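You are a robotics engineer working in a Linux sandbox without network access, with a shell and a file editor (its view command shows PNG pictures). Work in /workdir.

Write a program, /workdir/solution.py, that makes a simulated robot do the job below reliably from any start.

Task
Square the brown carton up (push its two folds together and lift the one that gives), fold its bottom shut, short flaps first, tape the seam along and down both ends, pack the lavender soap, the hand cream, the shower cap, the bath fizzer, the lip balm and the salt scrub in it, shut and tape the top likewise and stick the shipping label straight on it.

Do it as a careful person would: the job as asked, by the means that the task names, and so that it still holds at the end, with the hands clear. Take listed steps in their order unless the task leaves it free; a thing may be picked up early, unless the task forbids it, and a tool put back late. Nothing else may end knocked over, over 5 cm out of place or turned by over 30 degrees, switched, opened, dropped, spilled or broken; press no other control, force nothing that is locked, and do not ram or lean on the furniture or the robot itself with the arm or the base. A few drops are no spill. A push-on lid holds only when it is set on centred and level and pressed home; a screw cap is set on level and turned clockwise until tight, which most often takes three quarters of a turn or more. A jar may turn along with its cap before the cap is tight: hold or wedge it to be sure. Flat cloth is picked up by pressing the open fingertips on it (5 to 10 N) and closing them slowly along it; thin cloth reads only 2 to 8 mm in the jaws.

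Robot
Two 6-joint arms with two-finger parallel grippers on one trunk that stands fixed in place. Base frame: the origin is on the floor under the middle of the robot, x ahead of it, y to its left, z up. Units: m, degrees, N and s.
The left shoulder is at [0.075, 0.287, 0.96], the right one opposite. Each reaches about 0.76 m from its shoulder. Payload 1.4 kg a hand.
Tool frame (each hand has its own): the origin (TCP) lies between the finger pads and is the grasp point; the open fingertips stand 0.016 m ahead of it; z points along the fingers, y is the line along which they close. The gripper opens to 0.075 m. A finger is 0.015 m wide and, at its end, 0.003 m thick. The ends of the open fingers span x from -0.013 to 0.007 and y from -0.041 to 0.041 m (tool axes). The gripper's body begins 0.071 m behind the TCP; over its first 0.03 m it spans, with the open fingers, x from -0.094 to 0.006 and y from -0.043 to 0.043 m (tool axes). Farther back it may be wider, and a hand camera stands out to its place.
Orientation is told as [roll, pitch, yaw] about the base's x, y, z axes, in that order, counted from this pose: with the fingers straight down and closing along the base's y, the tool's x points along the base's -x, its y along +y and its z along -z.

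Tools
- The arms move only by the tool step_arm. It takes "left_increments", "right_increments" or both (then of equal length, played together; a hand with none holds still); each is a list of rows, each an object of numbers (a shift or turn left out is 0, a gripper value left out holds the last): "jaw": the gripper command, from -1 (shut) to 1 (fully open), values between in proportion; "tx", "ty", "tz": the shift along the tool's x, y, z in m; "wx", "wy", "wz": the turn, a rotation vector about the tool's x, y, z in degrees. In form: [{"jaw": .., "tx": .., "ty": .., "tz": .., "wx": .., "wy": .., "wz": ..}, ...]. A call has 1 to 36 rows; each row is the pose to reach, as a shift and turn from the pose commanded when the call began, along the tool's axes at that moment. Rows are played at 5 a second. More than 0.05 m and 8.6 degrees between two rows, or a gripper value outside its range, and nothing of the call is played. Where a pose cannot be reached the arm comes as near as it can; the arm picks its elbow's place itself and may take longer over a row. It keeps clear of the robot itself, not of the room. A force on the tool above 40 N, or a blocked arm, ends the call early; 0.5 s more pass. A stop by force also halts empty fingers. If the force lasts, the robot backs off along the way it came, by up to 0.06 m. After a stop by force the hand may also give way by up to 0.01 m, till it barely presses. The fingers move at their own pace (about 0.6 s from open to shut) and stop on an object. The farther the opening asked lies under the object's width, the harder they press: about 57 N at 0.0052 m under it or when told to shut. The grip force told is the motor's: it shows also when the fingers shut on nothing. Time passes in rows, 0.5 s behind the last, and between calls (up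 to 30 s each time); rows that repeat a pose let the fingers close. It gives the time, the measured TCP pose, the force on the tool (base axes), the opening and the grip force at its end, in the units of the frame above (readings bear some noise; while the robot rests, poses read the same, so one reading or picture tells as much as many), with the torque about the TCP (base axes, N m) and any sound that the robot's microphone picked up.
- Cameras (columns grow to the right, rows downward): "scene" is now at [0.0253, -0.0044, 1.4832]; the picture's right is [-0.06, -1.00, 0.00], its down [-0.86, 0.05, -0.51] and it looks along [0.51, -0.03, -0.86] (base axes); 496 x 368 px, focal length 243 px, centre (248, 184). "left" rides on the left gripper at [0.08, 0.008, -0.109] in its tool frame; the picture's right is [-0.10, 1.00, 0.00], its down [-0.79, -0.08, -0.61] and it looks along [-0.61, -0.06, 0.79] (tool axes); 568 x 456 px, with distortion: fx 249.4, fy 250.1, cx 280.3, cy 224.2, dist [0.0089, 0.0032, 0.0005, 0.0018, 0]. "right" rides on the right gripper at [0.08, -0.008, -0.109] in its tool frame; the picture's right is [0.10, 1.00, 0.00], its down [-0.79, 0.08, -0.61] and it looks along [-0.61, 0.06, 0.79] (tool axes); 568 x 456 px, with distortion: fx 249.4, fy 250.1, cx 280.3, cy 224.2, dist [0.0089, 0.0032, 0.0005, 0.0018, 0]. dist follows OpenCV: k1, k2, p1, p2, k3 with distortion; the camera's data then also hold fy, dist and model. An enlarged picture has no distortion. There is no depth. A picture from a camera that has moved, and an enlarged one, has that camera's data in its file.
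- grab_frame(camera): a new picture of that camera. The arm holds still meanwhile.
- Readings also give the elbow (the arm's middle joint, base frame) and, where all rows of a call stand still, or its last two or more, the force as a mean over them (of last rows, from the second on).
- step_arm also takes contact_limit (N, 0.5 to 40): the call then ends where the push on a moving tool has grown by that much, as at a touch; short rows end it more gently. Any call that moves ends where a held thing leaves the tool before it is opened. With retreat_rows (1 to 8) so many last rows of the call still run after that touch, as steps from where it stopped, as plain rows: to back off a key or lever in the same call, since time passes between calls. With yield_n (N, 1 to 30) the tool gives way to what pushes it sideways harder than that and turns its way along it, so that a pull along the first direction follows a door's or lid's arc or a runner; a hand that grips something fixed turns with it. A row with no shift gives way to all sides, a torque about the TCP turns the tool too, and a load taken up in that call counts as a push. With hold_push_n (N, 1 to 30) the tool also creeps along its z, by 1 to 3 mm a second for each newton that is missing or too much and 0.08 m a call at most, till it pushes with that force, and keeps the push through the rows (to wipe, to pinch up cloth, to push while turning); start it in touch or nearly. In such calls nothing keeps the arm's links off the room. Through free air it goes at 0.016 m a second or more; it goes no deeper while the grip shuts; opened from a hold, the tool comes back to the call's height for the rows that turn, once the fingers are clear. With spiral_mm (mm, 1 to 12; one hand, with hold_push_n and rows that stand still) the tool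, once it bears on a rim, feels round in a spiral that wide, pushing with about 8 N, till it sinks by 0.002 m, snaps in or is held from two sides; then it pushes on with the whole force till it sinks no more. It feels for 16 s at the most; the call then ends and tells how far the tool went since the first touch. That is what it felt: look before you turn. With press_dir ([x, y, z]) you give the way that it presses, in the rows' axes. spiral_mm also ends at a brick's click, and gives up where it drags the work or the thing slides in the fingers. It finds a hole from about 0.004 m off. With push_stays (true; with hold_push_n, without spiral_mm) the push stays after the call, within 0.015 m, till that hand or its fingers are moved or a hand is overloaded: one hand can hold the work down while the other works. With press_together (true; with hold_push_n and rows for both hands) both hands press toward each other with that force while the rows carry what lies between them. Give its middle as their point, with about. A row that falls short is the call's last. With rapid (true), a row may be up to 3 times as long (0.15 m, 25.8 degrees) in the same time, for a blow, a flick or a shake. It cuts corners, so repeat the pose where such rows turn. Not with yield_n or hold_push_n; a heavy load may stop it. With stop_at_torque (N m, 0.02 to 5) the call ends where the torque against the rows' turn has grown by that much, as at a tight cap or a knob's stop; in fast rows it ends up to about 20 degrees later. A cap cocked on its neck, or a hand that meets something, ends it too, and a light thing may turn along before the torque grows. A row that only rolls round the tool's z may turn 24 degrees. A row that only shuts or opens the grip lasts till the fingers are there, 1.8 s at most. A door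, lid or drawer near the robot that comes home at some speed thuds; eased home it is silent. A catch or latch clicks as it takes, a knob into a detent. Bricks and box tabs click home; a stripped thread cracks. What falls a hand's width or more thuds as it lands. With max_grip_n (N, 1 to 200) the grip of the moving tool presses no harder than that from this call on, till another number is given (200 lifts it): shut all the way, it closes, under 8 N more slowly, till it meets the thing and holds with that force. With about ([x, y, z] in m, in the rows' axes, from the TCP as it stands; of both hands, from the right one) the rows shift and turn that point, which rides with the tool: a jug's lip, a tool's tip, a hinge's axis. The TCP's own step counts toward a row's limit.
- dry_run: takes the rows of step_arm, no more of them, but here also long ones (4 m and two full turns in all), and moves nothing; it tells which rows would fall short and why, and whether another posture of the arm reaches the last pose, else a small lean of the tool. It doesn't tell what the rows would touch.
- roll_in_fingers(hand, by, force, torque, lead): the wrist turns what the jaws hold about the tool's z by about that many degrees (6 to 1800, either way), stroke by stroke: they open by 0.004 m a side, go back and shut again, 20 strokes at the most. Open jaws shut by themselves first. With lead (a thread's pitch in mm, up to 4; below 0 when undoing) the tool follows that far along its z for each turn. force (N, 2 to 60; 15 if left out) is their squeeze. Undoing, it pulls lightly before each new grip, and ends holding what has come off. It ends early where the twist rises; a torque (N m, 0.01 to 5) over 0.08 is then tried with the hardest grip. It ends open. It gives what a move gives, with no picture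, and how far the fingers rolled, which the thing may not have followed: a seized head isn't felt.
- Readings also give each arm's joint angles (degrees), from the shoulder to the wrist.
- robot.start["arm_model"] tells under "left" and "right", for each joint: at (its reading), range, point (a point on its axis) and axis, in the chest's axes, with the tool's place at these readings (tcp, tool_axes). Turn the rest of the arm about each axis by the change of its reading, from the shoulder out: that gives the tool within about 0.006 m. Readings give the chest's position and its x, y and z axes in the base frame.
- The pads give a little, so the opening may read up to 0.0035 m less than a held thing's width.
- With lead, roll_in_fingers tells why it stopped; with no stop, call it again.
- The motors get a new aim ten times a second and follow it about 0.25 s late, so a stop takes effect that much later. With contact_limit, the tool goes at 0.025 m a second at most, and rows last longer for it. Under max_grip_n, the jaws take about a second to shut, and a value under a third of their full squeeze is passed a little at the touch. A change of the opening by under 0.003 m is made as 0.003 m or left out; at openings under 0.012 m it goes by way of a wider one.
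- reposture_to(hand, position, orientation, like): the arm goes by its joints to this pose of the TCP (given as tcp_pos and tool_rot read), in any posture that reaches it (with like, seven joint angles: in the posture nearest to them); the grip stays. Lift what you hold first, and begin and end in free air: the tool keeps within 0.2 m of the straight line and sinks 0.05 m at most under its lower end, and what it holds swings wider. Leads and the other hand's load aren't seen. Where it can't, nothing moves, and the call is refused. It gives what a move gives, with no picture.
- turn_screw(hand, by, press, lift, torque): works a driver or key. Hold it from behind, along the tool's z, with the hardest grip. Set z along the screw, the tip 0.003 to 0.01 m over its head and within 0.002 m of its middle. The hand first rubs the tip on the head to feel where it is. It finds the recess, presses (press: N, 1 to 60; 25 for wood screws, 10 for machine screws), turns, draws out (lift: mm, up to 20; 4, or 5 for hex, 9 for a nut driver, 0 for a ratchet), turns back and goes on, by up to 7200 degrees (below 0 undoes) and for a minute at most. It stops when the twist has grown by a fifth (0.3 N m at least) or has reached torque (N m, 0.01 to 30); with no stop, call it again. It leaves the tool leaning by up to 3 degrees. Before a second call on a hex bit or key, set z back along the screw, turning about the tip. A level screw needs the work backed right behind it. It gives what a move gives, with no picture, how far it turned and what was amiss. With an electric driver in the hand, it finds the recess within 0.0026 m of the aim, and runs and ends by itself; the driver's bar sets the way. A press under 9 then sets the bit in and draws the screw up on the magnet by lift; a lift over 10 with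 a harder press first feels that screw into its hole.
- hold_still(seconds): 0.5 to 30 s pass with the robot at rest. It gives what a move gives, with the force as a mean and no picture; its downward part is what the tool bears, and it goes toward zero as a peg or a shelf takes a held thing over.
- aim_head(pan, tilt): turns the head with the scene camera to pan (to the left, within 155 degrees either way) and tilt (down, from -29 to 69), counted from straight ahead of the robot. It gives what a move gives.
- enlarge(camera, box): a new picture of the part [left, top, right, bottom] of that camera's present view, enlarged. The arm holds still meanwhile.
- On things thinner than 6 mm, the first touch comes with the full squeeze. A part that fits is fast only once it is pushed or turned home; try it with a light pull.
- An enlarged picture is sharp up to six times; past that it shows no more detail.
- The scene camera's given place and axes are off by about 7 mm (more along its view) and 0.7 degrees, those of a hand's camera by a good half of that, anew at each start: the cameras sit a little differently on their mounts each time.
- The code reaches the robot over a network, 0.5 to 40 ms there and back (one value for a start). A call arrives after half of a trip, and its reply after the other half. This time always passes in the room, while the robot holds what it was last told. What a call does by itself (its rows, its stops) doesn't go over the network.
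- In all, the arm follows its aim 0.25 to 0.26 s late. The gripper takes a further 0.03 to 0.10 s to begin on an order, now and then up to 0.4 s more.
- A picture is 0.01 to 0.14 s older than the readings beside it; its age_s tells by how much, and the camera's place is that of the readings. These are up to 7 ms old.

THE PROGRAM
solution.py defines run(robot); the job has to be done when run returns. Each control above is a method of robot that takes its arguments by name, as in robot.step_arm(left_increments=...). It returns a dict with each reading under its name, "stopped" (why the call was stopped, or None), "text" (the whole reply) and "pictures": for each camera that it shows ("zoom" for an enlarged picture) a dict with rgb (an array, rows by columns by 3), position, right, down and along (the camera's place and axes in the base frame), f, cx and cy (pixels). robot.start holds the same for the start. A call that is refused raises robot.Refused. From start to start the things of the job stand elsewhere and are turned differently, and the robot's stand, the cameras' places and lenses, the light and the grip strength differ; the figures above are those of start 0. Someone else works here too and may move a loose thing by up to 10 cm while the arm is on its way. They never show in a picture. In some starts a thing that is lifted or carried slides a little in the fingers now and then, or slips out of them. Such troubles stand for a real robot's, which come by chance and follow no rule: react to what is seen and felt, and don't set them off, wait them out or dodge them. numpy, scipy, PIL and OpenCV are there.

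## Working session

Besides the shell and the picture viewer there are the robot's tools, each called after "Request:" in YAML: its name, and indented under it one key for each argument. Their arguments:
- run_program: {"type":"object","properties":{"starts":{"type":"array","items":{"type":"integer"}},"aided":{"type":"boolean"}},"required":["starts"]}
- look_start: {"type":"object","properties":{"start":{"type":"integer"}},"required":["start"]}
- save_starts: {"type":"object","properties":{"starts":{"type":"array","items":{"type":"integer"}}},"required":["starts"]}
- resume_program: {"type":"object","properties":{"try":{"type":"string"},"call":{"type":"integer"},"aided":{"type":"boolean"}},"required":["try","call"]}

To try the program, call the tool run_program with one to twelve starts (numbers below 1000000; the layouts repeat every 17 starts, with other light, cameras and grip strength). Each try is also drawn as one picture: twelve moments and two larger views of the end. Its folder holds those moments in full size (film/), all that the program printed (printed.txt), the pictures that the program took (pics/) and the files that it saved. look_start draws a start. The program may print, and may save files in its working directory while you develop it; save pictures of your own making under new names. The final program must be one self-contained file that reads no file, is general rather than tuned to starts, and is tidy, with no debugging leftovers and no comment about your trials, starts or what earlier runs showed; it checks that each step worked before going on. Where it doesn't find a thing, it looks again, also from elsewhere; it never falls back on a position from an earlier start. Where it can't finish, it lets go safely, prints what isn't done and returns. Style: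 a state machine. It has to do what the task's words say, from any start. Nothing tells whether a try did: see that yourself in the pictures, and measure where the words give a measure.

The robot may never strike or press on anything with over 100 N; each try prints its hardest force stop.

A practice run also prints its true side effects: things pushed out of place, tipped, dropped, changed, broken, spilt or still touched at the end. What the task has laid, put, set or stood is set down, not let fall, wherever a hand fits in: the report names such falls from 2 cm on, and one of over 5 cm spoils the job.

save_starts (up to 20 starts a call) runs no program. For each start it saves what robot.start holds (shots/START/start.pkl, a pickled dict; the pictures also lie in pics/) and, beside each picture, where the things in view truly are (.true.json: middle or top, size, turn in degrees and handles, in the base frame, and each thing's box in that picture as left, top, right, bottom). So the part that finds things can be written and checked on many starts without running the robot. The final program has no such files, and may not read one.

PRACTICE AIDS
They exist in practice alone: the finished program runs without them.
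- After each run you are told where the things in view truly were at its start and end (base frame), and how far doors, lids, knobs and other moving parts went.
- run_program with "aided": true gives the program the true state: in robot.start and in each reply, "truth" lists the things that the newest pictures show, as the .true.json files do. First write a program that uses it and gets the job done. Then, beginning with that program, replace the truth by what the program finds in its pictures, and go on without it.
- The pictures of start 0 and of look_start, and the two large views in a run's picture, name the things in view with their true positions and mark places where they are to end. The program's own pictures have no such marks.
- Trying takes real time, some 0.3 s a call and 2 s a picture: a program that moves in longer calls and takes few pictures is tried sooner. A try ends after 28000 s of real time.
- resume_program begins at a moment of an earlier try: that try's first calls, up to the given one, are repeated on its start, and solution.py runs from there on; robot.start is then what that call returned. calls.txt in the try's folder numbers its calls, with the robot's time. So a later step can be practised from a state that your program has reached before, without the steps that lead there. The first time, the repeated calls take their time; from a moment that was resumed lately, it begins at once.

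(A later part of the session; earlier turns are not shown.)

```bash
cd /workdir/src; cat c_arms.py b_plan.py k_tape.py
```

```text
# -------------------------------------------------------------------- arms

class Load:
    """What a hand holds, in its tool frame: balls that stand for it, its mass and middle, and the point that does the work."""

    def __init__(self, balls=np.zeros((0, 4)), mass=0.0, middle=TIP, point=TIP):
        self.balls, self.mass, self.middle, self.point = balls, mass, middle, point
        self.thing, self.width, self.home = None, 0.0, None     # the thing, the jaws' opening on it, the tool's pose to set it down


EMPTY = Load()


class Arms:
    """The two arms, addressed by where the tools truly are.

    The joints are soft, so each command is the aim plus a bias that is learnt from the readings
    as the arm goes, plus the lead that it takes to push with a wanted force."""

    def __init__(self, robot):
        self.robot, self.last, self.heard = robot, robot.start, ''
        self.bias = {h: np.zeros(6) for h in HANDS}
        self.push = {h: np.zeros(3) for h in HANDS}
        self.drag = {h: np.zeros(3) for h in HANDS}
        self.load = dict.fromkeys(HANDS, EMPTY)
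        self.sent, self.adrift = {h: self.read(h) for h in HANDS}, set()
        self.aim = {h: self.tcp(h) for h in HANDS}

    def boxes(self, *but):
        """What there is to keep clear of."""
        return []

    def lose(self, h):
        """Notes that what a hand held has slipped from it."""
        self.load[h] = EMPTY

    def correct(self, h, shift, zero):
        self.sent[h] = shifted(self.sent[h], shift)
        SHIFT[h] += shift
        ZERO[h] += zero
        self.relax(h)

    def call(self, name, **args):
        reply = getattr(self.robot, name)(**args)
        if 'left_tcp_pos' in reply:
            self.last = reply
        self.heard += ''.join(line for line in reply['text'].splitlines() if line.startswith('heard'))
        return reply

    def read(self, h):
        return pose(self.last[h + '_tcp_pos'] + SHIFT[h], rpy(self.last[h + '_tool_rot']))

    def width(self, h):
        return self.last[h + '_width']

    def strain(self, h):
        """The torques with which the motors press toward their command."""
        return SERVO * (ik(h, self.sent[h])[0] - ik(h, self.read(h))[0])

    def joints(self, h):
        q = ik(h, self.read(h))[0]
        return q + ZERO[h] + FLEX * (weight(h, q) - self.strain(h))

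    def tcp(self, h):
        return fk(h, self.joints(h))

    def force(self, h):
        """The force with which the tool pushes on its work."""
        return -np.array(self.last[h + '_force']) - 9.81 * self.load[h].mass * Z

    def body(self, h, loaded=True):
        P, r = balls(h, self.joints(h), np.r_[hand_balls(self.width(h)), (self.load[h] if loaded else EMPTY).balls])
        return P[0], r

    def command(self, h, T):
        q, load = ik(h, T)[0], self.load[h]
        torque = jacobian(h, q, at(T, load.point))[:3].T @ (self.push[h] + self.drag[h]) + 9.81 * load.mass * jacobian(h, q, at(T, load.middle))[2]
        lead = torque * (1 / SERVO + FLEX)
        return fk(h, q - ZERO[h] - FLEX * weight(h, q) + self.bias[h] + lead)

    def move(self, paths, v=0.2, w=40, rest=0, width=None, **options):
        """Takes each hand through its list of poses, together."""
        paths = {h: P if isinstance(P, list) else [P] for h, P in paths.items()}
        rows = {h: [(self.sent[h], self.aim[h])] for h in paths}
        for k in range(max(map(len, paths.values()))):
            goal = {h: P[min(k, len(P) - 1)] for h, P in paths.items()}
            ends = {h: (rows[h][-1], (self.command(h, T), T)) for h, T in goal.items()}
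            n = max(1, int(np.ceil(max(max(gap(a[0], b[0]) * 5 / (v, w)) for a, b in ends.values()) - 0.01)))
            for h, (a, b) in ends.items():
                rows[h] += [(blend(a[0], b[0], i / n), blend(a[1], b[1], i / n)) for i in range(1, n + 1)]
        rows = {h: R[1:] + R[-1:] * rest for h, R in rows.items()}
        for k in range(0, max(map(len, rows.values())), 36):
            self.send({h: R[k:k + 36] for h, R in rows.items()}, width or {}, options)

    def send(self, rows, width, options):
        args = {}
        for h, R in rows.items():
            steps = [inv(self.sent[h]) @ T for T, _ in R]
            values = [map(float, (*D[:3, 3], *np.degrees(rotvec(D[:3, :3])))) for D in steps]
            jaw = {'jaw': float(np.clip(width[h] / 0.0375 - 1, -1, 1))} if h in width else {}
            args[h + '_increments'] = [dict(zip(('tx', 'ty', 'tz', 'wx', 'wy', 'wz'), row), **jaw) for row in values]
        reply = self.call('step_arm', **args, **options)
        for h, R in rows.items():
            self.sent[h], self.aim[h] = R[-1]
        for h in HANDS:     # a stop sets the commands of both arms to where they are
            short = h + ' hand out of reach' in reply['text']
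            if reply['stopped'] or short:
                self.adrift.add(h)
            if reply['stopped'] or (short and any(gap(self.sent[h], self.read(h)) > (0.005, 2))):
                self.sent[h] = self.read(h)
                self.relax(h)
        for h, load in self.load.items():
            if self.width(h) < load.width - 0.008 or load is not EMPTY and f'({h} hand): the held thing left' in reply['text']:
                self.lose(h)
                raise Trouble(f'something has slipped from the {h} hand')
        if reply['stopped']:
            raise Trouble(reply['stopped'])
        if 'would meet' in reply['text']:
            raise Trouble('an arm is in the way of the other')

    def anchor(self, h):
        """After a move that fell short the robot's command is known only roughly; in free air it can be set outright."""
        angles = Rotation.from_matrix(self.sent[h][:3, :3] @ DOWN.T).as_euler('xyz', degrees=True)
        with suppress(self.robot.Refused):
            self.call('reposture_to', hand=h, position=(self.sent[h][:3, 3] - SHIFT[h]).tolist(), orientation=angles.tolist(),
                      like=list(self.last[h + '_joint angles']))
            self.adrift.remove(h)

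    def error(self, h):
        return at(self.aim[h], self.load[h].point) - at(self.tcp(h), self.load[h].point)

    def learn(self, h, most, gain=0.7):
        """Adds to the bias what the tool is off its aim, or off its force along a wanted push; most (N) bounds it."""
        T, wanted = self.tcp(h), np.linalg.norm(self.push[h])
        J = jacobian(h, self.joints(h), at(T, self.load[h].point))
        error = np.r_[self.error(h), rotvec(self.aim[h][:3, :3] @ T[:3, :3].T)]
        n = self.push[h] / max(wanted, 1e-9)
        error[:3] -= n * (n @ error[:3])
        step = np.degrees(np.linalg.lstsq(J, error, rcond=0.01)[0]) + J[:3].T @ n * (wanted - n @ self.force(h)) / SERVO
        bound = (V(2, 2, 2, 0.3, 0.3, 0.2) + most * V(0.45, 0.45, 0.4, 0.24, 0.17, 0.08)) / SERVO + (wanted > 0) * V(2, 2, 2, 0, 0, 0)
        self.bias[h] = np.clip(self.bias[h] + gain * step, -bound, bound)

    def follow(self, paths, hold=(), most=12, v=0.08, w=30, **options):
        """Like move, but pose by pose, learning the bias on the way; the hands in hold keep their place."""
        paths = {h: P if isinstance(P, list) else [P] for h, P in paths.items()}
        for k in range(max(map(len, paths.values()))):
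            goal = {h: self.aim[h] for h in hold} | {h: P[min(k, len(P) - 1)] for h, P in paths.items()}
            self.move(goal, v, w, **options)
            for h in goal:
                self.learn(h, most)

    def settle(self, *hands, near=0.0012, most=6):
        for _ in range(4):
            if all(np.linalg.norm(self.error(h)) < near for h in hands):
                return
            for h in hands:
                self.learn(h, most)
            self.move({h: self.aim[h] for h in hands})

    def forget(self, h):
        self.bias[h], self.push[h], self.drag[h] = np.zeros(6), np.zeros(3), np.zeros(3)

    def relax(self, *hands):
        """Stops pushing: the tools are to stay where they are."""
        for h in hands:
            self.aim[h] = self.tcp(h)
            self.forget(h)

    def grip(self, h, width, rows=4, force=200):
        self.move({h: self.aim[h]}, rest=rows - 1, width={h: width}, max_grip_n=force)

    def touch(self, h, way, force, step=0.004):
        """Goes along a way step by step, till the tool meets something; tells whether it has."""
        start, before, n = self.aim[h], self.force(h), int(np.ceil(np.linalg.norm(way) / step))
        for k in range(1, n + 1):
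            self.move({h: shifted(start, way * k / n)}, v=0.04)
            if unit(way) @ (self.force(h) - before) > force:
                return True
        return False

    def travel(self, h, goal, blocks=(), width=None):
        """Takes a hand through free air to a pose, round the boxes and the other arm."""
        q, room = ik(h, goal)
        if room < 0:
            raise Trouble(f'a pose is out of reach of the {h} arm')
        hand = np.r_[hand_balls(max(self.width(h), width or 0)), self.load[h].balls]
        P, r = self.body(OTHER[h])
        way = route(h, ik(h, self.aim[h])[0], q, hand, FIXED + self.boxes() + list(blocks), (P, r + 0.015))
        self.swing({h: way}, width=None if width is None else {h: width})
        if h in self.adrift:
            self.anchor(h)

    def swing(self, ways, **options):
        """Takes arms by their joints through lists of postures, together."""
        paths, shares = {h: [] for h in ways}, np.linspace(0, 1, 11)
        for k in range(1, min(map(len, ways.values()))):
            fine = [[fk(h, Q[k - 1] + (Q[k] - Q[k - 1]) * s) for s in shares] for h, Q in ways.items()]
            n = max(1, int(np.ceil(10 * max(max(gap(A, B) * 5 / (0.21, 38)) for F in fine for A, B in zip(F, F[1:])))))
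            for h, Q in ways.items():
                paths[h] += [fk(h, Q[k - 1] + (Q[k] - Q[k - 1]) * i / n) for i in range(1, n + 1)]
        for h in ways:
            self.forget(h)
        self.move(paths, v=0.245, w=42.5, **options)


PARK = {h: pose([0.1, 0.62 * s, 1.0], rpy([0, 0, 60 * s])) for h, s in SIDE.items()}
ASIDE = {h: pose([0.3, 0.33 * s, 1.0], DOWN) for h, s in SIDE.items()}


# ---------------------------------------------------------------- planning

FIXED = [block(pose(), (-0.08, -0.425, 0.85), (0.157, 0.425, 0.895)), block(pose(), (-0.075, -0.035, 0.89), (0, 0.035, 1.6)),
         block(pose(), (-0.08, -0.07, 1.4), (0.08, 0.07, 1.6)), block(pose(), (0.1, -1, 0.6), (1.2, 1, TABLE))]
POSTURES = np.array([turn(spin(2, way) @ X, lean) @ spin(2, roll) @ DOWN for lean in range(0, 71, 10)
                     for way in np.linspace(0, 360, max(1, int(36 * sin(lean))), endpoint=False) for roll in range(0, 360, 15)])


def hand_balls(width, skip=0):
    """Balls (x, y, z, radius in the tool frame) that stand for a gripper; of each finger so many rows are skipped, from its tip."""
    finger = ((0.0145, -0.008, 0.0015), (0.003, -0.014, 0.003), (-0.01, -0.022, 0.0045), (-0.03, -0.048, 0.0075),
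              (-0.045, -0.074, 0.01), (-0.06, -0.1, 0.012))
    out = [(x, s * (width / 2 + r), z, r) for s in (-1, 1) for z, back, r in finger[skip:]
           for x in np.linspace(back + r, 0.006 - r, 2 + int(-back / 0.03))]
    out += [(x, y, -0.081, 0.011) for x in np.linspace(-0.084, -0.004, 4) for y in (-0.033, 0, 0.033)]
    out += [(-0.044, 0, z, 0.036) for z in (-0.115, -0.14)]
    return np.array(out + [(0.088, 0, -0.12, 0.02)] + [(x, 0, -0.13, 0.01) for x in (0.005, 0.03, 0.055)])


def balls(h, Q, hand):
    """Centres (postures x balls x 3) and radii of the balls that stand for an arm."""
    (shoulder, elbow, wrist, flange), R = links(h, np.atleast_2d(Q))
    root = elbow + R[1] @ V(0.05, 0, 0.06)
    arm = [shoulder + (elbow - shoulder) * k for k in (0.5, 0.75, 1)] + [root + (wrist - root) * k for k in np.linspace(0, 1, 6)]
    arm += [flange + R[2] @ (Z * z) for z in (0, 0.04, 0.07)]
    tool = flange[:, None] + (hand[:, :3] + TOOL) @ R[3].transpose(0, 2, 1)
    return np.concatenate([np.stack(arm, 1), tool], 1), np.r_[0.05, 0.05, 0.06, [0.04] * 5, 0.047, [0.04] * 3, hand[:, 3]]


def swept(h, poses, hand):
    """The balls of an arm at all of the tool's poses."""
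    P, r = balls(h, ik(h, np.array(poses))[0], hand)
    return np.concatenate(P), np.tile(r, len(P))


def clearance(P, r, blocks, other=None):
    """The least distance, up to 6 cm, of each posture's balls from the boxes and from the balls of the other arm."""
    best, lo, hi = np.full(len(P), 0.06), P.min(0), P.max(0)
    for Ti, half in blocks:
        near = np.all(np.abs(at(Ti, (lo + hi) / 2)) - (hi - lo) / 2 @ np.abs(Ti[:3, :3]).T - half < r[:, None] + 0.06, 1)
        if near.any():
            x, y, z = np.moveaxis(np.abs(at(Ti, P[:, near])) - half, -1, 0)
            outside = np.sqrt(np.maximum(x, 0) ** 2 + np.maximum(y, 0) ** 2 + np.maximum(z, 0) ** 2)
            best = np.minimum(best, (outside + np.minimum(np.maximum(x, np.maximum(y, z)), 0) - r[near]).min(1))
    if other is not None:
        O, radius = other
        d = np.sqrt(np.maximum((P * P).sum(-1)[..., None] + (O * O).sum(-1) - 2 * P @ O.T, 0))
        best = np.minimum(best, (d - r[:, None] - radius).min((1, 2)))
    return best


def lack(value, wanted):
    return np.maximum(0, 1 - value / wanted) ** 2


def route(h, start, goal, hand, blocks, other, margin=0.025):
    """Postures from start to goal that keep the margin, or as much of it as the two ends allow."""
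    scale, rng = V(1.5, 1.5, 1.2, 0.7, 0.6, 0.4), np.random.default_rng(0)
    least = min(5, ik(h, fk(h, np.array([start, goal])))[1].min() - 1)

    def free(Q):
        same, room = ik(h, fk(h, np.atleast_2d(Q)))
        return np.where((room > least) & (np.abs(same - Q).max(-1) < 1), clearance(*balls(h, Q, hand), blocks, other), -1)

    def clear(a, b):
        Q = a + (b - a) * np.linspace(0, 1, 2 + int(np.abs((b - a) * scale).max() / 3))[:, None]
        near_ends = [c + 0.0005 * np.linalg.norm((Q - q) * scale, axis=1) for c, q in zip(ends, (start, goal))]
        return np.all(free(Q) >= np.minimum(margin, np.minimum(*near_ends)))

    def length(way):
        """How far the hand goes with its load, and how high."""
        Q = np.concatenate([np.linspace(a, b, 6) for a, b in zip(way, way[1:])])
        P = (fk(h, Q) @ np.r_[hand[-1, :3], 1])[:, :3]
        return np.linalg.norm(np.diff(P, axis=0), axis=1) @ (0.3 + P[1:, 2] - TABLE) + 0.001 * np.linalg.norm(np.diff(Q, axis=0) * scale, axis=1).sum()

    def tighten(way):
        for k in range(200 * (len(way) - 2)):
            i = 1 + k % (len(way) - 2)
            a, q, b = way[i - 1:i + 2]
            p = q + rng.random(6) * (rng.random(6) < 0.3) * ((a + b) / 2 - q) + rng.normal(size=6) * rng.uniform(0, 6) / scale
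            if length([a, p, b]) < length([a, q, b]) - 0.002 and clear(a, p) and clear(p, b):
                way[i] = p
        return way

    ends = np.minimum(free([start, goal]) - 0.002, margin)
    if clear(start, goal):
        return [start, goal]
    trees = [[start]], [[goal]]
    for k in range(2000):
        q = start + (goal - start) * rng.uniform(-0.1, 1.1) + rng.normal(size=6) * (6 + k * 0.04) / scale
        q = np.clip(q, LIMITS[:, 0] + 6, LIMITS[:, 1] - 6)
        if free(q)[0] < margin:
            continue
        near = [min(tree, key=lambda way: np.linalg.norm((way[-1] - q) * scale) + 10 * len(way)) for tree in trees]
        linked = [clear(way[-1], q) for way in near]
        if all(linked):
            way, out, i = near[0] + [q] + near[1][::-1], [start], 0
            while i < len(way) - 1:
                i = next(j for j in range(len(way) - 1, i, -1) if j == i + 1 or clear(way[i], way[j]))
                out.append(way[i])
            return tighten(out)
        for tree, way, ok in zip(trees, near, linked):
            if ok:
                tree.append(way + [q])
    raise Trouble(f'there is no free way for the {h} arm')


def trace(g, h, points, scenes, other=None, width=0.0, cost_of=None):
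    """Tool poses that take the fingertips through the points with reach and clearance to spare, turning little on the way."""
    R, blocks, stages = POSTURES, FIXED + g.boxes(g.carton), []
    quat = Rotation.from_matrix(R).as_quat()
    for k, p in enumerate(points):
        T, hand = pose(p - R @ TIP, R), hand_balls(np.broadcast_to(width, len(points))[k], skip=2)
        Q, room = ik(h, T)
        ok = np.flatnonzero(room > min(2, room.max() - 3))
        cost = 2 * lack(room[ok], 20) + (0 if cost_of is None else cost_of(k, R[ok]))
        clear = clearance(*balls(h, Q[ok], hand), blocks + scenes[k % len(scenes)])
        cost += 2 * lack(clear, 0.015)
        keep = np.argsort(cost)[:400]
        ok, cost, clear, back = ok[keep], cost[keep], clear[keep], None
        if other is not None:
            apart = clearance(*balls(h, Q[ok], hand), [], other)
            cost += 3 * lack(apart, 0.035)
            clear = np.minimum(clear, apart)  # dev
        if stages:
            move = np.degrees(2 * np.arccos(np.minimum(1, np.abs(quat[ok] @ quat[stages[-1][0]].T))))
            total = stages[-1][1] + move / 60 + 0.3 * (move / 20) ** 2
            back, cost = total.argmin(1), cost + total.min(1)
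        stages.append((ok, cost, back, T[ok], room[ok], clear))
    i, out = stages[-1][1].argmin(), []
    notes = []  # dev
    for _, _, back, T, room, clear in stages[::-1]:
        out.append(T[i])
        notes.append(f'{room[i]:.0f}/{clear[i] * 1000:.0f}')  # dev
        i = i if back is None else back[i]
    log('   trace', h, round(stages[-1][1].min(), 1), *notes[::-1])  # dev
    return out[::-1]


def merits(g, h, options, scenes=((),), width=0.0, other=None, cost=0.0, hand=None, but=None, most=400):
    """For paths (options x steps x poses): how much reach and clearance they have to spare, less their cost; from 1 on it is ample.

    The thing that is worked on, the carton unless it is given as but, counts only by the boxes in scenes, for each step."""
    Q, room = ik(h, np.asarray(options))
    room, hand = room.min(1), hand_balls(width, skip=2) if hand is None else hand
    ok = np.argsort(np.broadcast_to(cost, len(room)) - np.minimum(room, 20) / 15)[:most]
    clear, apart, blocks = np.full(len(room), -1.0), np.full(len(room), 0.06), FIXED + g.boxes(but or g.carton)
    steps = [balls(h, Q[ok, k], hand) for k in range(Q.shape[1])]
    clear[ok] = np.min([clearance(*b, blocks + list(scenes[k % len(scenes)])) for k, b in enumerate(steps)], 0)
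    apart[ok] = np.min([clearance(*b, [], other) for b in steps], 0)
    spare = np.array([room / 15, clear / 0.01, apart / 0.03])
    g.spared = room, clear, apart  # dev
    return np.minimum(spare.min(0), 1) + 0.1 * np.minimum(spare, 2).sum(0) - 0.3 - cost


def choose(g, h, options, *args, **more):
    i = int(merits(g, h, options, *args, **more).argmax())
    log('   choose', sys._getframe(1).f_code.co_name, h, i, 'room %.0f clear %.0f apart %.0f' % tuple(v[i] * k for v, k in zip(g.spared, (1, 1000, 1000))))  # dev
    return i


def crowding(g, thing, F, body, tools, margin=0.03, overhang=0):
    """For level frames F of a thing: how much its body's points lack clearance and table, and its tool poses reach and clearance.

    Each of the tools is a hand, the poses of which it needs any one, and the hand's balls."""
    blocks, P = g.boxes(thing), body @ F[:, :3, :3].transpose(0, 2, 1) + F[:, None, :3, 3]
    cost = 3 * lack(clearance(P, np.zeros(len(body)), blocks), margin) + 3 * lack(g.inside_table(P).min(1) + overhang, 0.02)
    for h, options, hand in tools:
        Q, room = ik(h, (F[:, None] @ np.array(options)).reshape(-1, 4, 4))
        cost += (lack(room, 20) + lack(clearance(*balls(h, Q, hand), FIXED[:3] + blocks), 0.02)).reshape(len(F), -1).min(1)
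    return cost


def cheapest(cost, near, spread, draws=100):
    """The row of numbers with the least cost, and that cost; rows are drawn ever closer round the best so far."""
    rng, best = np.random.default_rng(0), V(*near)
    for share in (1, 0.6, 0.35, 0.2, 0.1):
        rows = np.r_[[best], best + share * V(*spread) * rng.normal(size=(draws, len(best)))]
        costs = cost(rows)
        best = rows[costs.argmin()]
    return best, costs.min()


# ------------------------------------------------------------------ taping

LEG = 0.045                # how far the tape goes down each end


def gun_pose(S, x, z, tilt):
    """The left tool with the gun over the seam and its roller at x, z; with no tilt the gun points straight down."""
    return S @ pose([x, 0, z], spin(1, tilt) @ np.column_stack([-Z, -X, Y])) @ TO_TAPE


def taping_poses(S, rim):
    return np.array([gun_pose(S, x, rim + z, tilt) for x, z, tilt in ((-0.145, -LEG, 0), (-0.11, 0.02, 0), (0.13, -LEG, 62), (0.16, -LEG, 33))])


def out_of_reach(carton):
    return ik('left', taping_poses(carton.frame, carton.rim))[1].min() < 7


def closing_place(g, rim):
    """Where the carton is best stood to be folded shut and taped."""
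    near, O = V(0.39, 0.02, 32), pose()
    tools = [('left', [T], np.r_[hand_balls(0.02), gun_load(TO_TAPE).balls]) for T in taping_poses(O, rim)]
    tools += [('left', [bar(O, rim, up)], hand_balls(0)) for up in (0, 0.05)]

    def cost(rows):
        return crowding(g, g.carton, flat(*rows.T), FOOT, tools) + (((rows - near) / (0.07, 0.1, 14)) ** 2).sum(1)

    return flat(*cheapest(cost, near, (0.025, 0.035, 5))[0])


class Roller:
    """Leads the gun's roller over the faces of the carton; places are (x, z, tilt) in the carton's frame."""

    def __init__(self, g, slip):
        self.g, self.S, self.slip, self.free = g, g.carton.frame, slip, np.zeros(6)

    def tool(self, place):
        return gun_pose(self.S, *place) @ inv(self.slip)

    def hover(self, *places):
        self.g.forget('left')
        self.g.bias['left'] = self.free
        self.g.move({'left': [self.tool(p) for p in places]}, v=0.05, w=25)
        self.g.settle('left', near=0.003)
        self.free = self.g.bias['left']
        self.g.show(('hover', places[-1]), F=self.g.carton.frame)  # dev

    def roll(self, places, normal, force, pull=1.0):
        g, n, ahead = self.g, self.S[:3, :3] @ V(normal[0], 0, normal[1]), self.S[:3, :3] @ V(normal[1], 0, -normal[0])
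        for p in places:
            g.push['left'], g.drag['left'] = -force * n, pull * ahead
            g.follow({'left': self.tool(p)}, v=0.08, w=25, most=5)
            g.show(np.round(p, 3), F=self.g.carton.frame)  # dev
            if abs(ahead @ g.error('left')) > 0.016:
                self.hover(*[p + off * V(*normal, 0) for off in (0.012, 0.002)])
                if abs(ahead @ g.error('left')) > 0.016:
                    raise Trouble('the roller is caught')

    def feel(self, normal):
        """Takes the place where a face is felt for its true one."""
        n = self.S[:3, :3] @ V(normal[0], 0, normal[1])
        off = n @ self.g.error('left')
        if abs(off) > 0.018:
            raise Trouble('the roller does not meet the carton')
        self.S, self.g.bias['left'] = shifted(self.S, -off * n), self.free

    def land(self, place, normal, force):
        for share in (0.5, 1, 1):
            self.roll([place], normal, share * force, 0)
        self.feel(normal)

    def step_down(self, *places):
        """Goes over the far corner; while the roller stays on top, the carton ends farther on."""
        free = self.free
        for _ in range(3):
            self.hover(*places)
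            if self.g.error('left')[2] > -0.008:
                return
            self.S, self.free = shifted(self.S, 0.007 * self.S[:3, 0]), free
        raise Trouble('the roller is caught')


def bring_gun(g, x, z):
    """Takes the gun to a place off the carton's near end, and tells how it has slid in the fingers on the way.

    If that is much, it is laid down and taken anew."""
    S = g.carton.frame
    options = [[shifted(gun_pose(S, x, z + up, 0), y * S[:3, 1])] for y in (0.05, 0.035, 0.02, 0) for up in (0.02, 0.05)]
    for _ in range(3):
        seat, load = take_gun(g, TO_TAPE, gun_seat), g.load['left']
        T = options[choose(g, 'left', options, hand=np.r_[hand_balls(0.02), load.balls], cost=np.linspace(0, 0.5, 8))][0]
        above = shifted(T, Z * (TABLE + g.carton.rim + 0.055 - at(T, load.point)[2]))
        for goal in (about(above, SHOULDER['left'], Z, 48), above, T):
            g.travel('left', goal)
        slip, roller = gun_seat(g) @ inv(seat), load.point
        load.point, load.home = at(slip, roller), load.home @ inv(slip)
        log('   slip', mm(load.point - roller))  # dev
        if np.linalg.norm(load.point - roller) < 0.016:
            return slip
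        g.put_back('left')
    raise Trouble('the tape gun does not stay put in the fingers')


def tape(g, leg):
    """Lays tape up the near end, along the seam and down the far end, and cuts it; tells whether it has stayed in one piece."""
    rim, near, above, far = g.carton.rim, (-1, 0), (0, 1), (1, 0)
    end, top, low = HALF[0] + CARD + ROLLER, rim + CARD + ROLLER, rim + CARD - leg
    gun = Roller(g, bring_gun(g, -end - 0.022, low))
    gun.hover((-end - 0.018, low, 0))
    g.heard = ''
    gun.land((-end, low, 0), near, 6)
    g.snap(at(gun.S, Z * rim))  # dev
    gun.roll([(-end, z, 0) for z in np.linspace(low, rim - 0.018, 1 + round(leg / 0.018))[1:]], near, 6)
    gun.feel(near)
    gun.roll([(-end, rim - 0.006, 0)], near, 3.5)
    gun.hover((-end + 0.003, top, 0), (-0.108, top + 0.002, 0), (-0.092, top, 0))
    gun.land((-0.09, top - 0.001, 0), above, 7)
    gun.roll([(-0.076, top, 0)], above, 9, 0)
    g.snap(at(gun.S, Z * rim))  # dev
    step_aside(g)
    gun.roll([(x, top, np.interp(x, (-0.062, 0.02, 0.098), (0, 30, 62))) for x in np.linspace(-0.062, 0.098, 9)], above, 9.5)
    gun.roll([(0.106, top, 62)], above, 3.5)
    gun.step_down((end + 0.003, top - 0.003, 62), (end + 0.004, rim - 0.016, 62))
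    gun.land((end, rim - 0.016, 62), far, 7)
    low += 0.008
    gun.roll([(end, z, 62) for z in (*np.linspace(rim - 0.016, low, 1 + round(leg / 0.02))[1:], low)], far, 7)
    g.snap(at(gun.S, Z * rim))  # dev
    whole, g.heard = 'snap' not in g.heard, ''
    for out, tilt, force in ((0.001, 50, 6.5), (0.003, 42, 7), (0.005, 38, 8), (0.007, 34, 9), (0.011, 27, 9)):
        if 'snap' not in g.heard:
            gun.roll([(end + out, low, tilt)], far, force, 0)
    gun.hover((end + 0.035, low, 30), (end + 0.04, rim + 0.05, 35))
    if 'snap' not in g.heard:
        gun.hover((end, rim + 0.09, 15))
    log('   whole', whole)  # dev
    return whole


def tape_holds(g):
    """Whether a strip, redder than the card beside it, runs all along the seam and down both ends."""
    S, top, end = g.carton.frame, g.carton.rim + CARD, HALF[0] + CARD
    legs = [[(x, 0, top - down) for down in (0.009, 0.017, 0.025)] for x in (-end, end)]
    near = g.close_up(g.carton)
    far = g.look_from('left', at(S, legs[1][1]), S[:3, :3] @ V(-1, 0, -0.7), 0.2)
    for view, line in ((near, [(x, 0, top) for x in np.linspace(-0.095, 0.095, 12)]), (near, legs[0]), (far, legs[1])):
        strip, left, right = (view.colour(at(S, line + y * Y)) for y in (0, 0.052, -0.052))
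        red, _, blue = (2 * strip / (left + right)).T
        log('   tape', (blue / red).round(2), red.round(2))  # dev
        if np.sum((blue > 0.75 * red) | (red < 0.6)) > 1:
            return False
    return True


def holding_pose(g, blocks=(), other=None, cost=0.0):
    """The right tool with its tips on the shut carton, beside the seam."""
    S, rim = g.carton.frame, g.carton.rim
    options = [[tip(at(S, [0.01, -0.058, rim + 0.008]), R)] for R in POSTURES]
    return options[choose(g, 'right', options, [[block(S, (-0.115, -0.08, 0), (0.115, 0.08, rim)), *blocks]], other=other, cost=cost)][0]


def hold_down(g, T):
    g.follow({'right': shifted(T, 0.006 * Z)}, v=0.05)
    g.push['right'] = -24 * Z
    g.follow({'right': [T, T]}, v=0.04)


def lift_off(g, h, height=0.04):
    g.relax(h)
    g.move({h: shifted(g.aim[h], height * Z)}, v=0.07)


def step_aside(g):
    """The right hand leaves the seam to the roller and holds the carton down beside it."""
    lane = block(g.carton.frame, (-0.3, -GUN_HALF, g.carton.rim + 0.02), (0.4, 0.1, 0.6))
    T = holding_pose(g, [lane], cost=(3 - (POSTURES * g.aim['right'][:3, :3]).sum((1, 2))) / 2)
    lift_off(g, 'right', 0.025)
    g.move({'right': shifted(T, 0.025 * Z)}, v=0.1, width={'right': 0})
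    hold_down(g, T)
```

```bash
cd /workdir/runs; grep -n "== state\|TROUBLE" 091_start49/log.txt; cat 091_start49/printed.txt | tail -20; echo; grep -n "== state\|TROUBLE" 091_start37/log.txt
```

```text
302:TROUBLE pack the lavender soap has moved
Trouble with packing: the lavender soap has moved
The job is done.

424:TROUBLE far_flap the flap has sprung back
464:TROUBLE far_flap the flap has sprung back
```

```bash
cd /workdir/runs; grep -n "^==" 091_start49/log.txt | head -50; sed -n 225,330p 091_start49/log.txt | cut -c1-220; ls 091_start49 091_start49/film
```

```text
1:== calibrate call 2 t 1 cpu 1
5:== survey call 45 t 61 cpu 9
29:== lay_out call 68 t 61 cpu 23
38:== lay_out call 87 t 108 cpu 27
46:== lay_out call 107 t 128 cpu 29
48:== square call 107 t 128 cpu 29
72:== overbend call 144 t 163 cpu 31
81:== stand call 166 t 190 cpu 32
91:== ready_gun call 185 t 216 cpu 35
96:== near_flap call 198 t 234 cpu 37
117:== far_flap call 236 t 286 cpu 49
136:== right_flap call 264 t 321 cpu 56
153:== left_flap call 293 t 367 cpu 62
167:== tape call 317 t 397 cpu 67
243:== tip_over call 409 t 524 cpu 72
287:== set_upright call 465 t 621 cpu 87
297:== pack call 483 t 643 cpu 90
321:== pack call 505 t 653 cpu 100
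335:== pack call 532 t 694 cpu 103
349:== pack call 561 t 730 cpu 106
356:== pack call 573 t 751 cpu 107
371:== pack call 600 t 784 cpu 114
386:== pack call 625 t 817 cpu 120
401:== pack call 653 t 852 cpu 127
418:== near_flap call 684 t 893 cpu 138
439:== far_flap call 720 t 939 cpu 146
458:== right_flap call 749 t 974 cpu 152
475:== left_flap call 779 t 1018 cpu 157
489:== tape call 802 t 1046 cpu 161
566:== peel call 900 t 1175 cpu 167
577:== label call 913 t 1190 cpu 168
583:== rub call 926 t 1201 cpu 169
597:== tidy call 959 t 1242 cpu 175
   call 385 | heard: rip
[385] [ 0.126  0.151 62.   ] l [121   0 158] e[-1  0  2] 1d F[-4  0 -1] w22 | r [  9 -54 184] e[-1  4  0] 2d F[  0   0 -23] w0
[386] [ 0.126  0.143 62.   ] l [121  -1 148] e[-1 -1  1] 0d F[-5  0 -2] w22 | r [  9 -54 185] e[-1  4  1] 2d F[  0  -1 -22] w0
[387] [ 0.126  0.143 62.   ] l [121  -2 146] e[-1 -2 -1] 0d F[-7 -2 -2] w22 | r [  9 -54 184] e[-1  4  0] 2d F[  0  -1 -23] w0
      [388] snap 
[389] [ 0.126  0.143 50.   ] l [114   3 149] e[-10   3   2] 3d F[-6  0 -1] w22 | r [  9 -54 184] e[-1  4  0] 2d F[  0   1 -23] w0
[390] [ 0.128  0.143 42.   ] l [113   2 151] e[-12   2   4] 1d F[-11   1   0] w22 | r [  9 -54 184] e[-1  4  0] 2d F[ -1   0 -23] w0
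[391] [ 0.13   0.143 38.   ] l [112   1 152] e[-15   1   5] 1d F[-9  1  0] w22 | r [  9 -54 184] e[-1  4  0] 2d F[  0   0 -24] w0
[392] [ 0.132  0.143 34.   ] l [112  -2 155] e[-17  -2   8] 1d F[-11   2   1] w22 | r [  9 -54 184] e[-1  4  0] 2d F[  0  -1 -23] w0
[393] [ 0.136  0.143 27.   ] l [112  -2 156] e[-22  -2   9] 2d F[-9  1  0] w22 | r [  9 -54 184] e[-1  4  0] 2d F[  1   0 -23] w0
   call 394 | heard: snap
[395] ('hover', (np.float64(0.1655), 0.22599999999999998, 35)) l [164  -2 231] e[ 2 -2  0] 1d F[-2  1 -1] w22 | r [  9 -54 184] e[-1  4  0] 2d F[  0   0 -23] w0
   whole True
      [406] see carton: 425 52 39 88 90 90 90 90 r0.59 n342 
   choose look_from left 688 room 16 clear 35 apart 60
   tape [0.44 0.42 0.42 0.41 0.43 0.41 0.44 0.42 0.42 0.4  0.4  0.42] [1.   1.01 1.02 1.02 1.03 1.04 1.07 1.06 1.01 1.   1.04 1.05]
   tape [0.53 0.48 0.49] [1.29 1.19 1.23]
   tape [0.53 0.59 0.62] [1.06 1.06 1.09]
== tip_over call 409 t 524 cpu 72
   clasp left 420 50 2 0 0.37 11 10
   clasp right 420 50 2 0 0.35 13 13
   clasp left 420 50 2 0 0.37 11 10
   clasp right 420 50 2 0 0.35 13 13
      [412] see carton: 426 52 39 90 90 90 90 90 r0.50 n337 
      [413] see carton: 426 52 39 89 90 90 90 90 r0.47 n674 (210) (216) 
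[416] 0 l [-47  81  -5] e[-6  5 -6] 2d F[  1 -18  -1] w50 | r [-48 -78  -3] e[ 2 -3 -2] 1d F[ 1 15  0] w50
[417] 1 l [-47  80  -4] e[-6  4 -5] 2d F[  3 -19  -1] w50 | r [-46 -78  -3] e[ 4 -3 -2] 2d F[-2 20  2] w50
      [418] snap 
[419] 2 l [-43  79  -5] e[-2  3 -6] 2d F[  4 -16   0] w50 | r [-45 -79  -6] e[ 5 -4 -5] 2d F[-2 18  2] w50
[420] 3 l [-45  83  -8] e[-3  7 -9] 3d F[  4 -13  -1] w50 | r [-46 -78  -6] e[ 4 -3 -5] 1d F[-2 15  2] w50
      [424] see carton: 442 51 2 91 90 90 90 90 r0.48 n322 (105) (5) 
      [425] see carton: 442 51 2 92 90 90 90 90 r0.49 n630 (212) (216) (137) 
   clasp left 420 50 2 0 1.19 25 13
   clasp right 420 50 2 0 1.14 24 10
      [428] see carton: 442 51 2 92 90 90 90 90 r0.45 n316 
      [429] see carton: 443 51 2 92 90 90 90 90 r0.43 n636 (178) (181) 
[432] 0 l [-44  77   0] e[ 1  2 -1] 2d F[  2 -15   0] w50 | r [-45 -80  -5] e[ 0 -4 -6] 2d F[ 4 17  0] w50
[433] 1 l [-44  77  -2] e[ 1  2 -3] 2d F[ -2 -19   1] w50 | r [-44 -81  -7] e[ 1 -5 -9] 2d F[-4 18  1] w50
      [434] snap 
[435] 2 l [-44  77  -2] e[ 1  2 -3] 2d F[  0 -19   1] w50 | r [-44 -81  -8] e[  1  -5 -10] 2d F[-2 19  2] w50
[436] 3 l [-45  76  -2] e[ 0  1 -3] 2d F[ -2 -18   1] w50 | r [-45 -82  -8] e[  0  -6 -10] 2d F[-2 17  2] w50
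      [440] see carton: 440 49 1 90 90 90 90 90 r0.53 n327 (123) (114) 
      [441] see carton: 440 49 1 90 90 90 90 90 r0.51 n654 (234) (217) (205) 
   clasp left 420 50 2 90 0.3 6 15
   clasp right 420 50 2 90 0.93 17 10
      [444] see carton: 441 49 2 92 90 90 90 90 r0.47 n319 
      [445] see carton: 442 49 2 91 90 90 90 90 r0.46 n646 (199) (199) 
[448] 0 l [ -6  79 -15] e[ 1  2 -1] 0d F[  2 -15  -2] w50 | r [ -3 -77 -14] e[ 2 -1  0] 1d F[ 2 16 -4] w50
[449] 1 l [-5 79 -6] e[ 1  2 -3] 1d F[ -2 -13   4] w50 | r [ -2 -77  -4] e[ 4 -1 -3] 1d F[-1 14  3] w50
      [450] snap 
[451] 2 l [-2 79 -7] e[ 4  2 -5] 1d F[ -1 -11   4] w50 | r [  0 -79  -4] e[ 5 -3 -2] 2d F[ 0 11  2] w50
[452] 3 l [ 1 79 -8] e[ 7  2 -5] 2d F[ -2 -11   4] w50 | r [  2 -79  -5] e[ 8 -3 -3] 3d F[-1 13  0] w50
[453] 4 l [ 3 79 -6] e[10  2 -3] 2d F[ -2 -10   3] w50 | r [  3 -79  -6] e[ 9 -3 -4] 2d F[-2 12  2] w50
[454] 5 l [ 4 80 -7] e[11  3 -5] 3d F[  0 -12   2] w50 | r [  0 -77  -2] e[ 6 -1 -1] 2d F[ 3 13  1] w50
[455] 6 l [ 7 81 -5] e[13  4 -2] 3d F[ -2 -14  -1] w50 | r [  0 -77  -1] e[ 6 -1  1] 2d F[ 3 14  3] w50
      [456] snap 
[457] 7 l [ 9 81 -3] e[15  4 -1] 3d F[  1 -10   3] w50 | r [ -1 -77  -1] e[ 5 -1  1] 2d F[ 2 14  3] w50
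[458] 8 l [ 9 82 -3] e[16  5  0] 4d F[  0 -11   4] w50 | r [ -1 -76   0] e[4 0 2] 1d F[ 2 12  3] w50
[459] 9 l [11 82 -3] e[17  5  0] 4d F[ -2 -10   3] w50 | r [ -2 -75   0] e[4 0 2] 1d F[ 2 13  4] w50
[460] 10 l [ 1 78 -4] e[ 7  1 -2] 2d F[  3 -12   3] w50 | r [  0 -78   1] e[ 6 -2  2] 2d F[ 1 13  4] w50
[461] 11 l [ 5 77 -3] e[0 0 0] 2d F[  5 -13   3] w50 | r [ 12 -79  -1] e[ 6 -3  1] 2d F[ 1 15  0] w50
      [465] see carton: 424 50 2 91 90 90 90 90 r0.61 n428 (198) (47) 
== set_upright call 465 t 621 cpu 87
   choose stand_up left 82 room 24 clear 60 apart 60
   stand (-0.02, 10, 34, 1)
      [467] see carton: 425 50 2 91 90 90 90 90 r0.66 n191 
[472] pinched l [330  64 996] e[ 4 -2  5] 2d F[0 0 0] w4
      [473] snap 
[477] stood l [397 113 912] e[0 1 3] 0d F[ 0  0 -7] w2
      [478] snap 
   choose off_flap left 6 room 20 clear 60 apart 60
      [483] see carton: 301 51 23 90 -1 3 3 -0 r0.64 n453 (223) (61) 
== pack call 483 t 643 cpu 90
   choose pick right 48 room 40 clear 10 apart 60
lavender soap (0.0, 0, -6)
      [485] see lavender soap: 236 -334 -3 0 0 0 r0.44 n92 
      [486] see lavender soap: 252 -379 -2 0 0 0 r0.75 n208 (39) (126) 
TROUBLE pack the lavender soap has moved
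[486]  l [302 331 983] e[ 2  1 -1] 1d F[-2  1 -1] w35 | r [ 263 -315  811] e[0 2 0] 1d F[ 0  1 -1] w70
      [489] see label feeder: 487 354 -0 r0.81 n203 
      [490] see carton: 302 51 24 90 -1 3 3 0 r0.65 n460 
      [491] see tray: 294 -203 7 r0.22 n109 
      [492] see tray: 307 -299 -6 r0.79 n280 (-11) (180) 
      [493] see leaflet: 615 154 0 r0.75 n230 
      [494] see lavender soap: 253 -380 -2 0 0 0 r0.93 n115 
      [495] see hand cream: 251 -245 0 0 0 0 r0.24 n124 
      [496] see hand cream: 276 -296 -8 0 0 0 r0.83 n214 (-20) (145) 
      [497] see salt scrub: 362 -293 0 0 0 0 r0.24 n67 
      [498] see salt scrub: 355 -382 0 0 0 0 r0.77 n134 (-16) (83) 
      [499] see shower cap: 196 -144 31 0 0 0 r0.07 n52 
      [500] see shower cap: 263 -209 -2 0 0 0 r0.89 n194 (-16) (144) 
      [501] see bath fizzer: 298 -131 -5 0 0 0 r0.10 n88 
      [502] see bath fizzer: 376 -218 -9 0 0 0 r0.87 n162 (-21) (116) 
      [503] see lip balm: 324 -190 0 0 0 0 r0.10 n58 
      [504] see lip balm: 377 -304 0 0 0 0 r0.73 n116 (-15) (67) 
      [505] see tape gun: 347 521 -47 r0.82 n260 
== pack call 505 t 653 cpu 100
   choose pick right 48 room 44 clear 10 apart 60
lavender soap (0.0, 0, -6)
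      [507] see lavender soap: 252 -378 -3 0 0 0 r0.82 n91 
[510] grip r [21  0 -8] e[ 0  0 -1] 0d F[2 0 0] w48
   squeeze 28.5
      [512] see carton: 302 51 24 90 -1 3 2 0 r0.64 n456 
   choose way_in right 13 room 19 clear 6 apart 60
   way (15, 0) [19. 20. 20. 21. 27.]
      [514] see carton: 302 51 24 90 -1 3 2 0 r0.60 n315 
091_start49:
cal.pkl
calls.txt
film
film.png
fits.pkl
log.txt
pics
printed.txt
slips.pkl
solution.py
states.pkl

091_start49/film:
00_0s.png
01_39s.png
02_93s.png
03_132s.png
04_207s.png
05_292s.png
06_455s.png
07_627s.png
08_773s.png
09_906s.png
10_1117s.png
11_1269s.png
```

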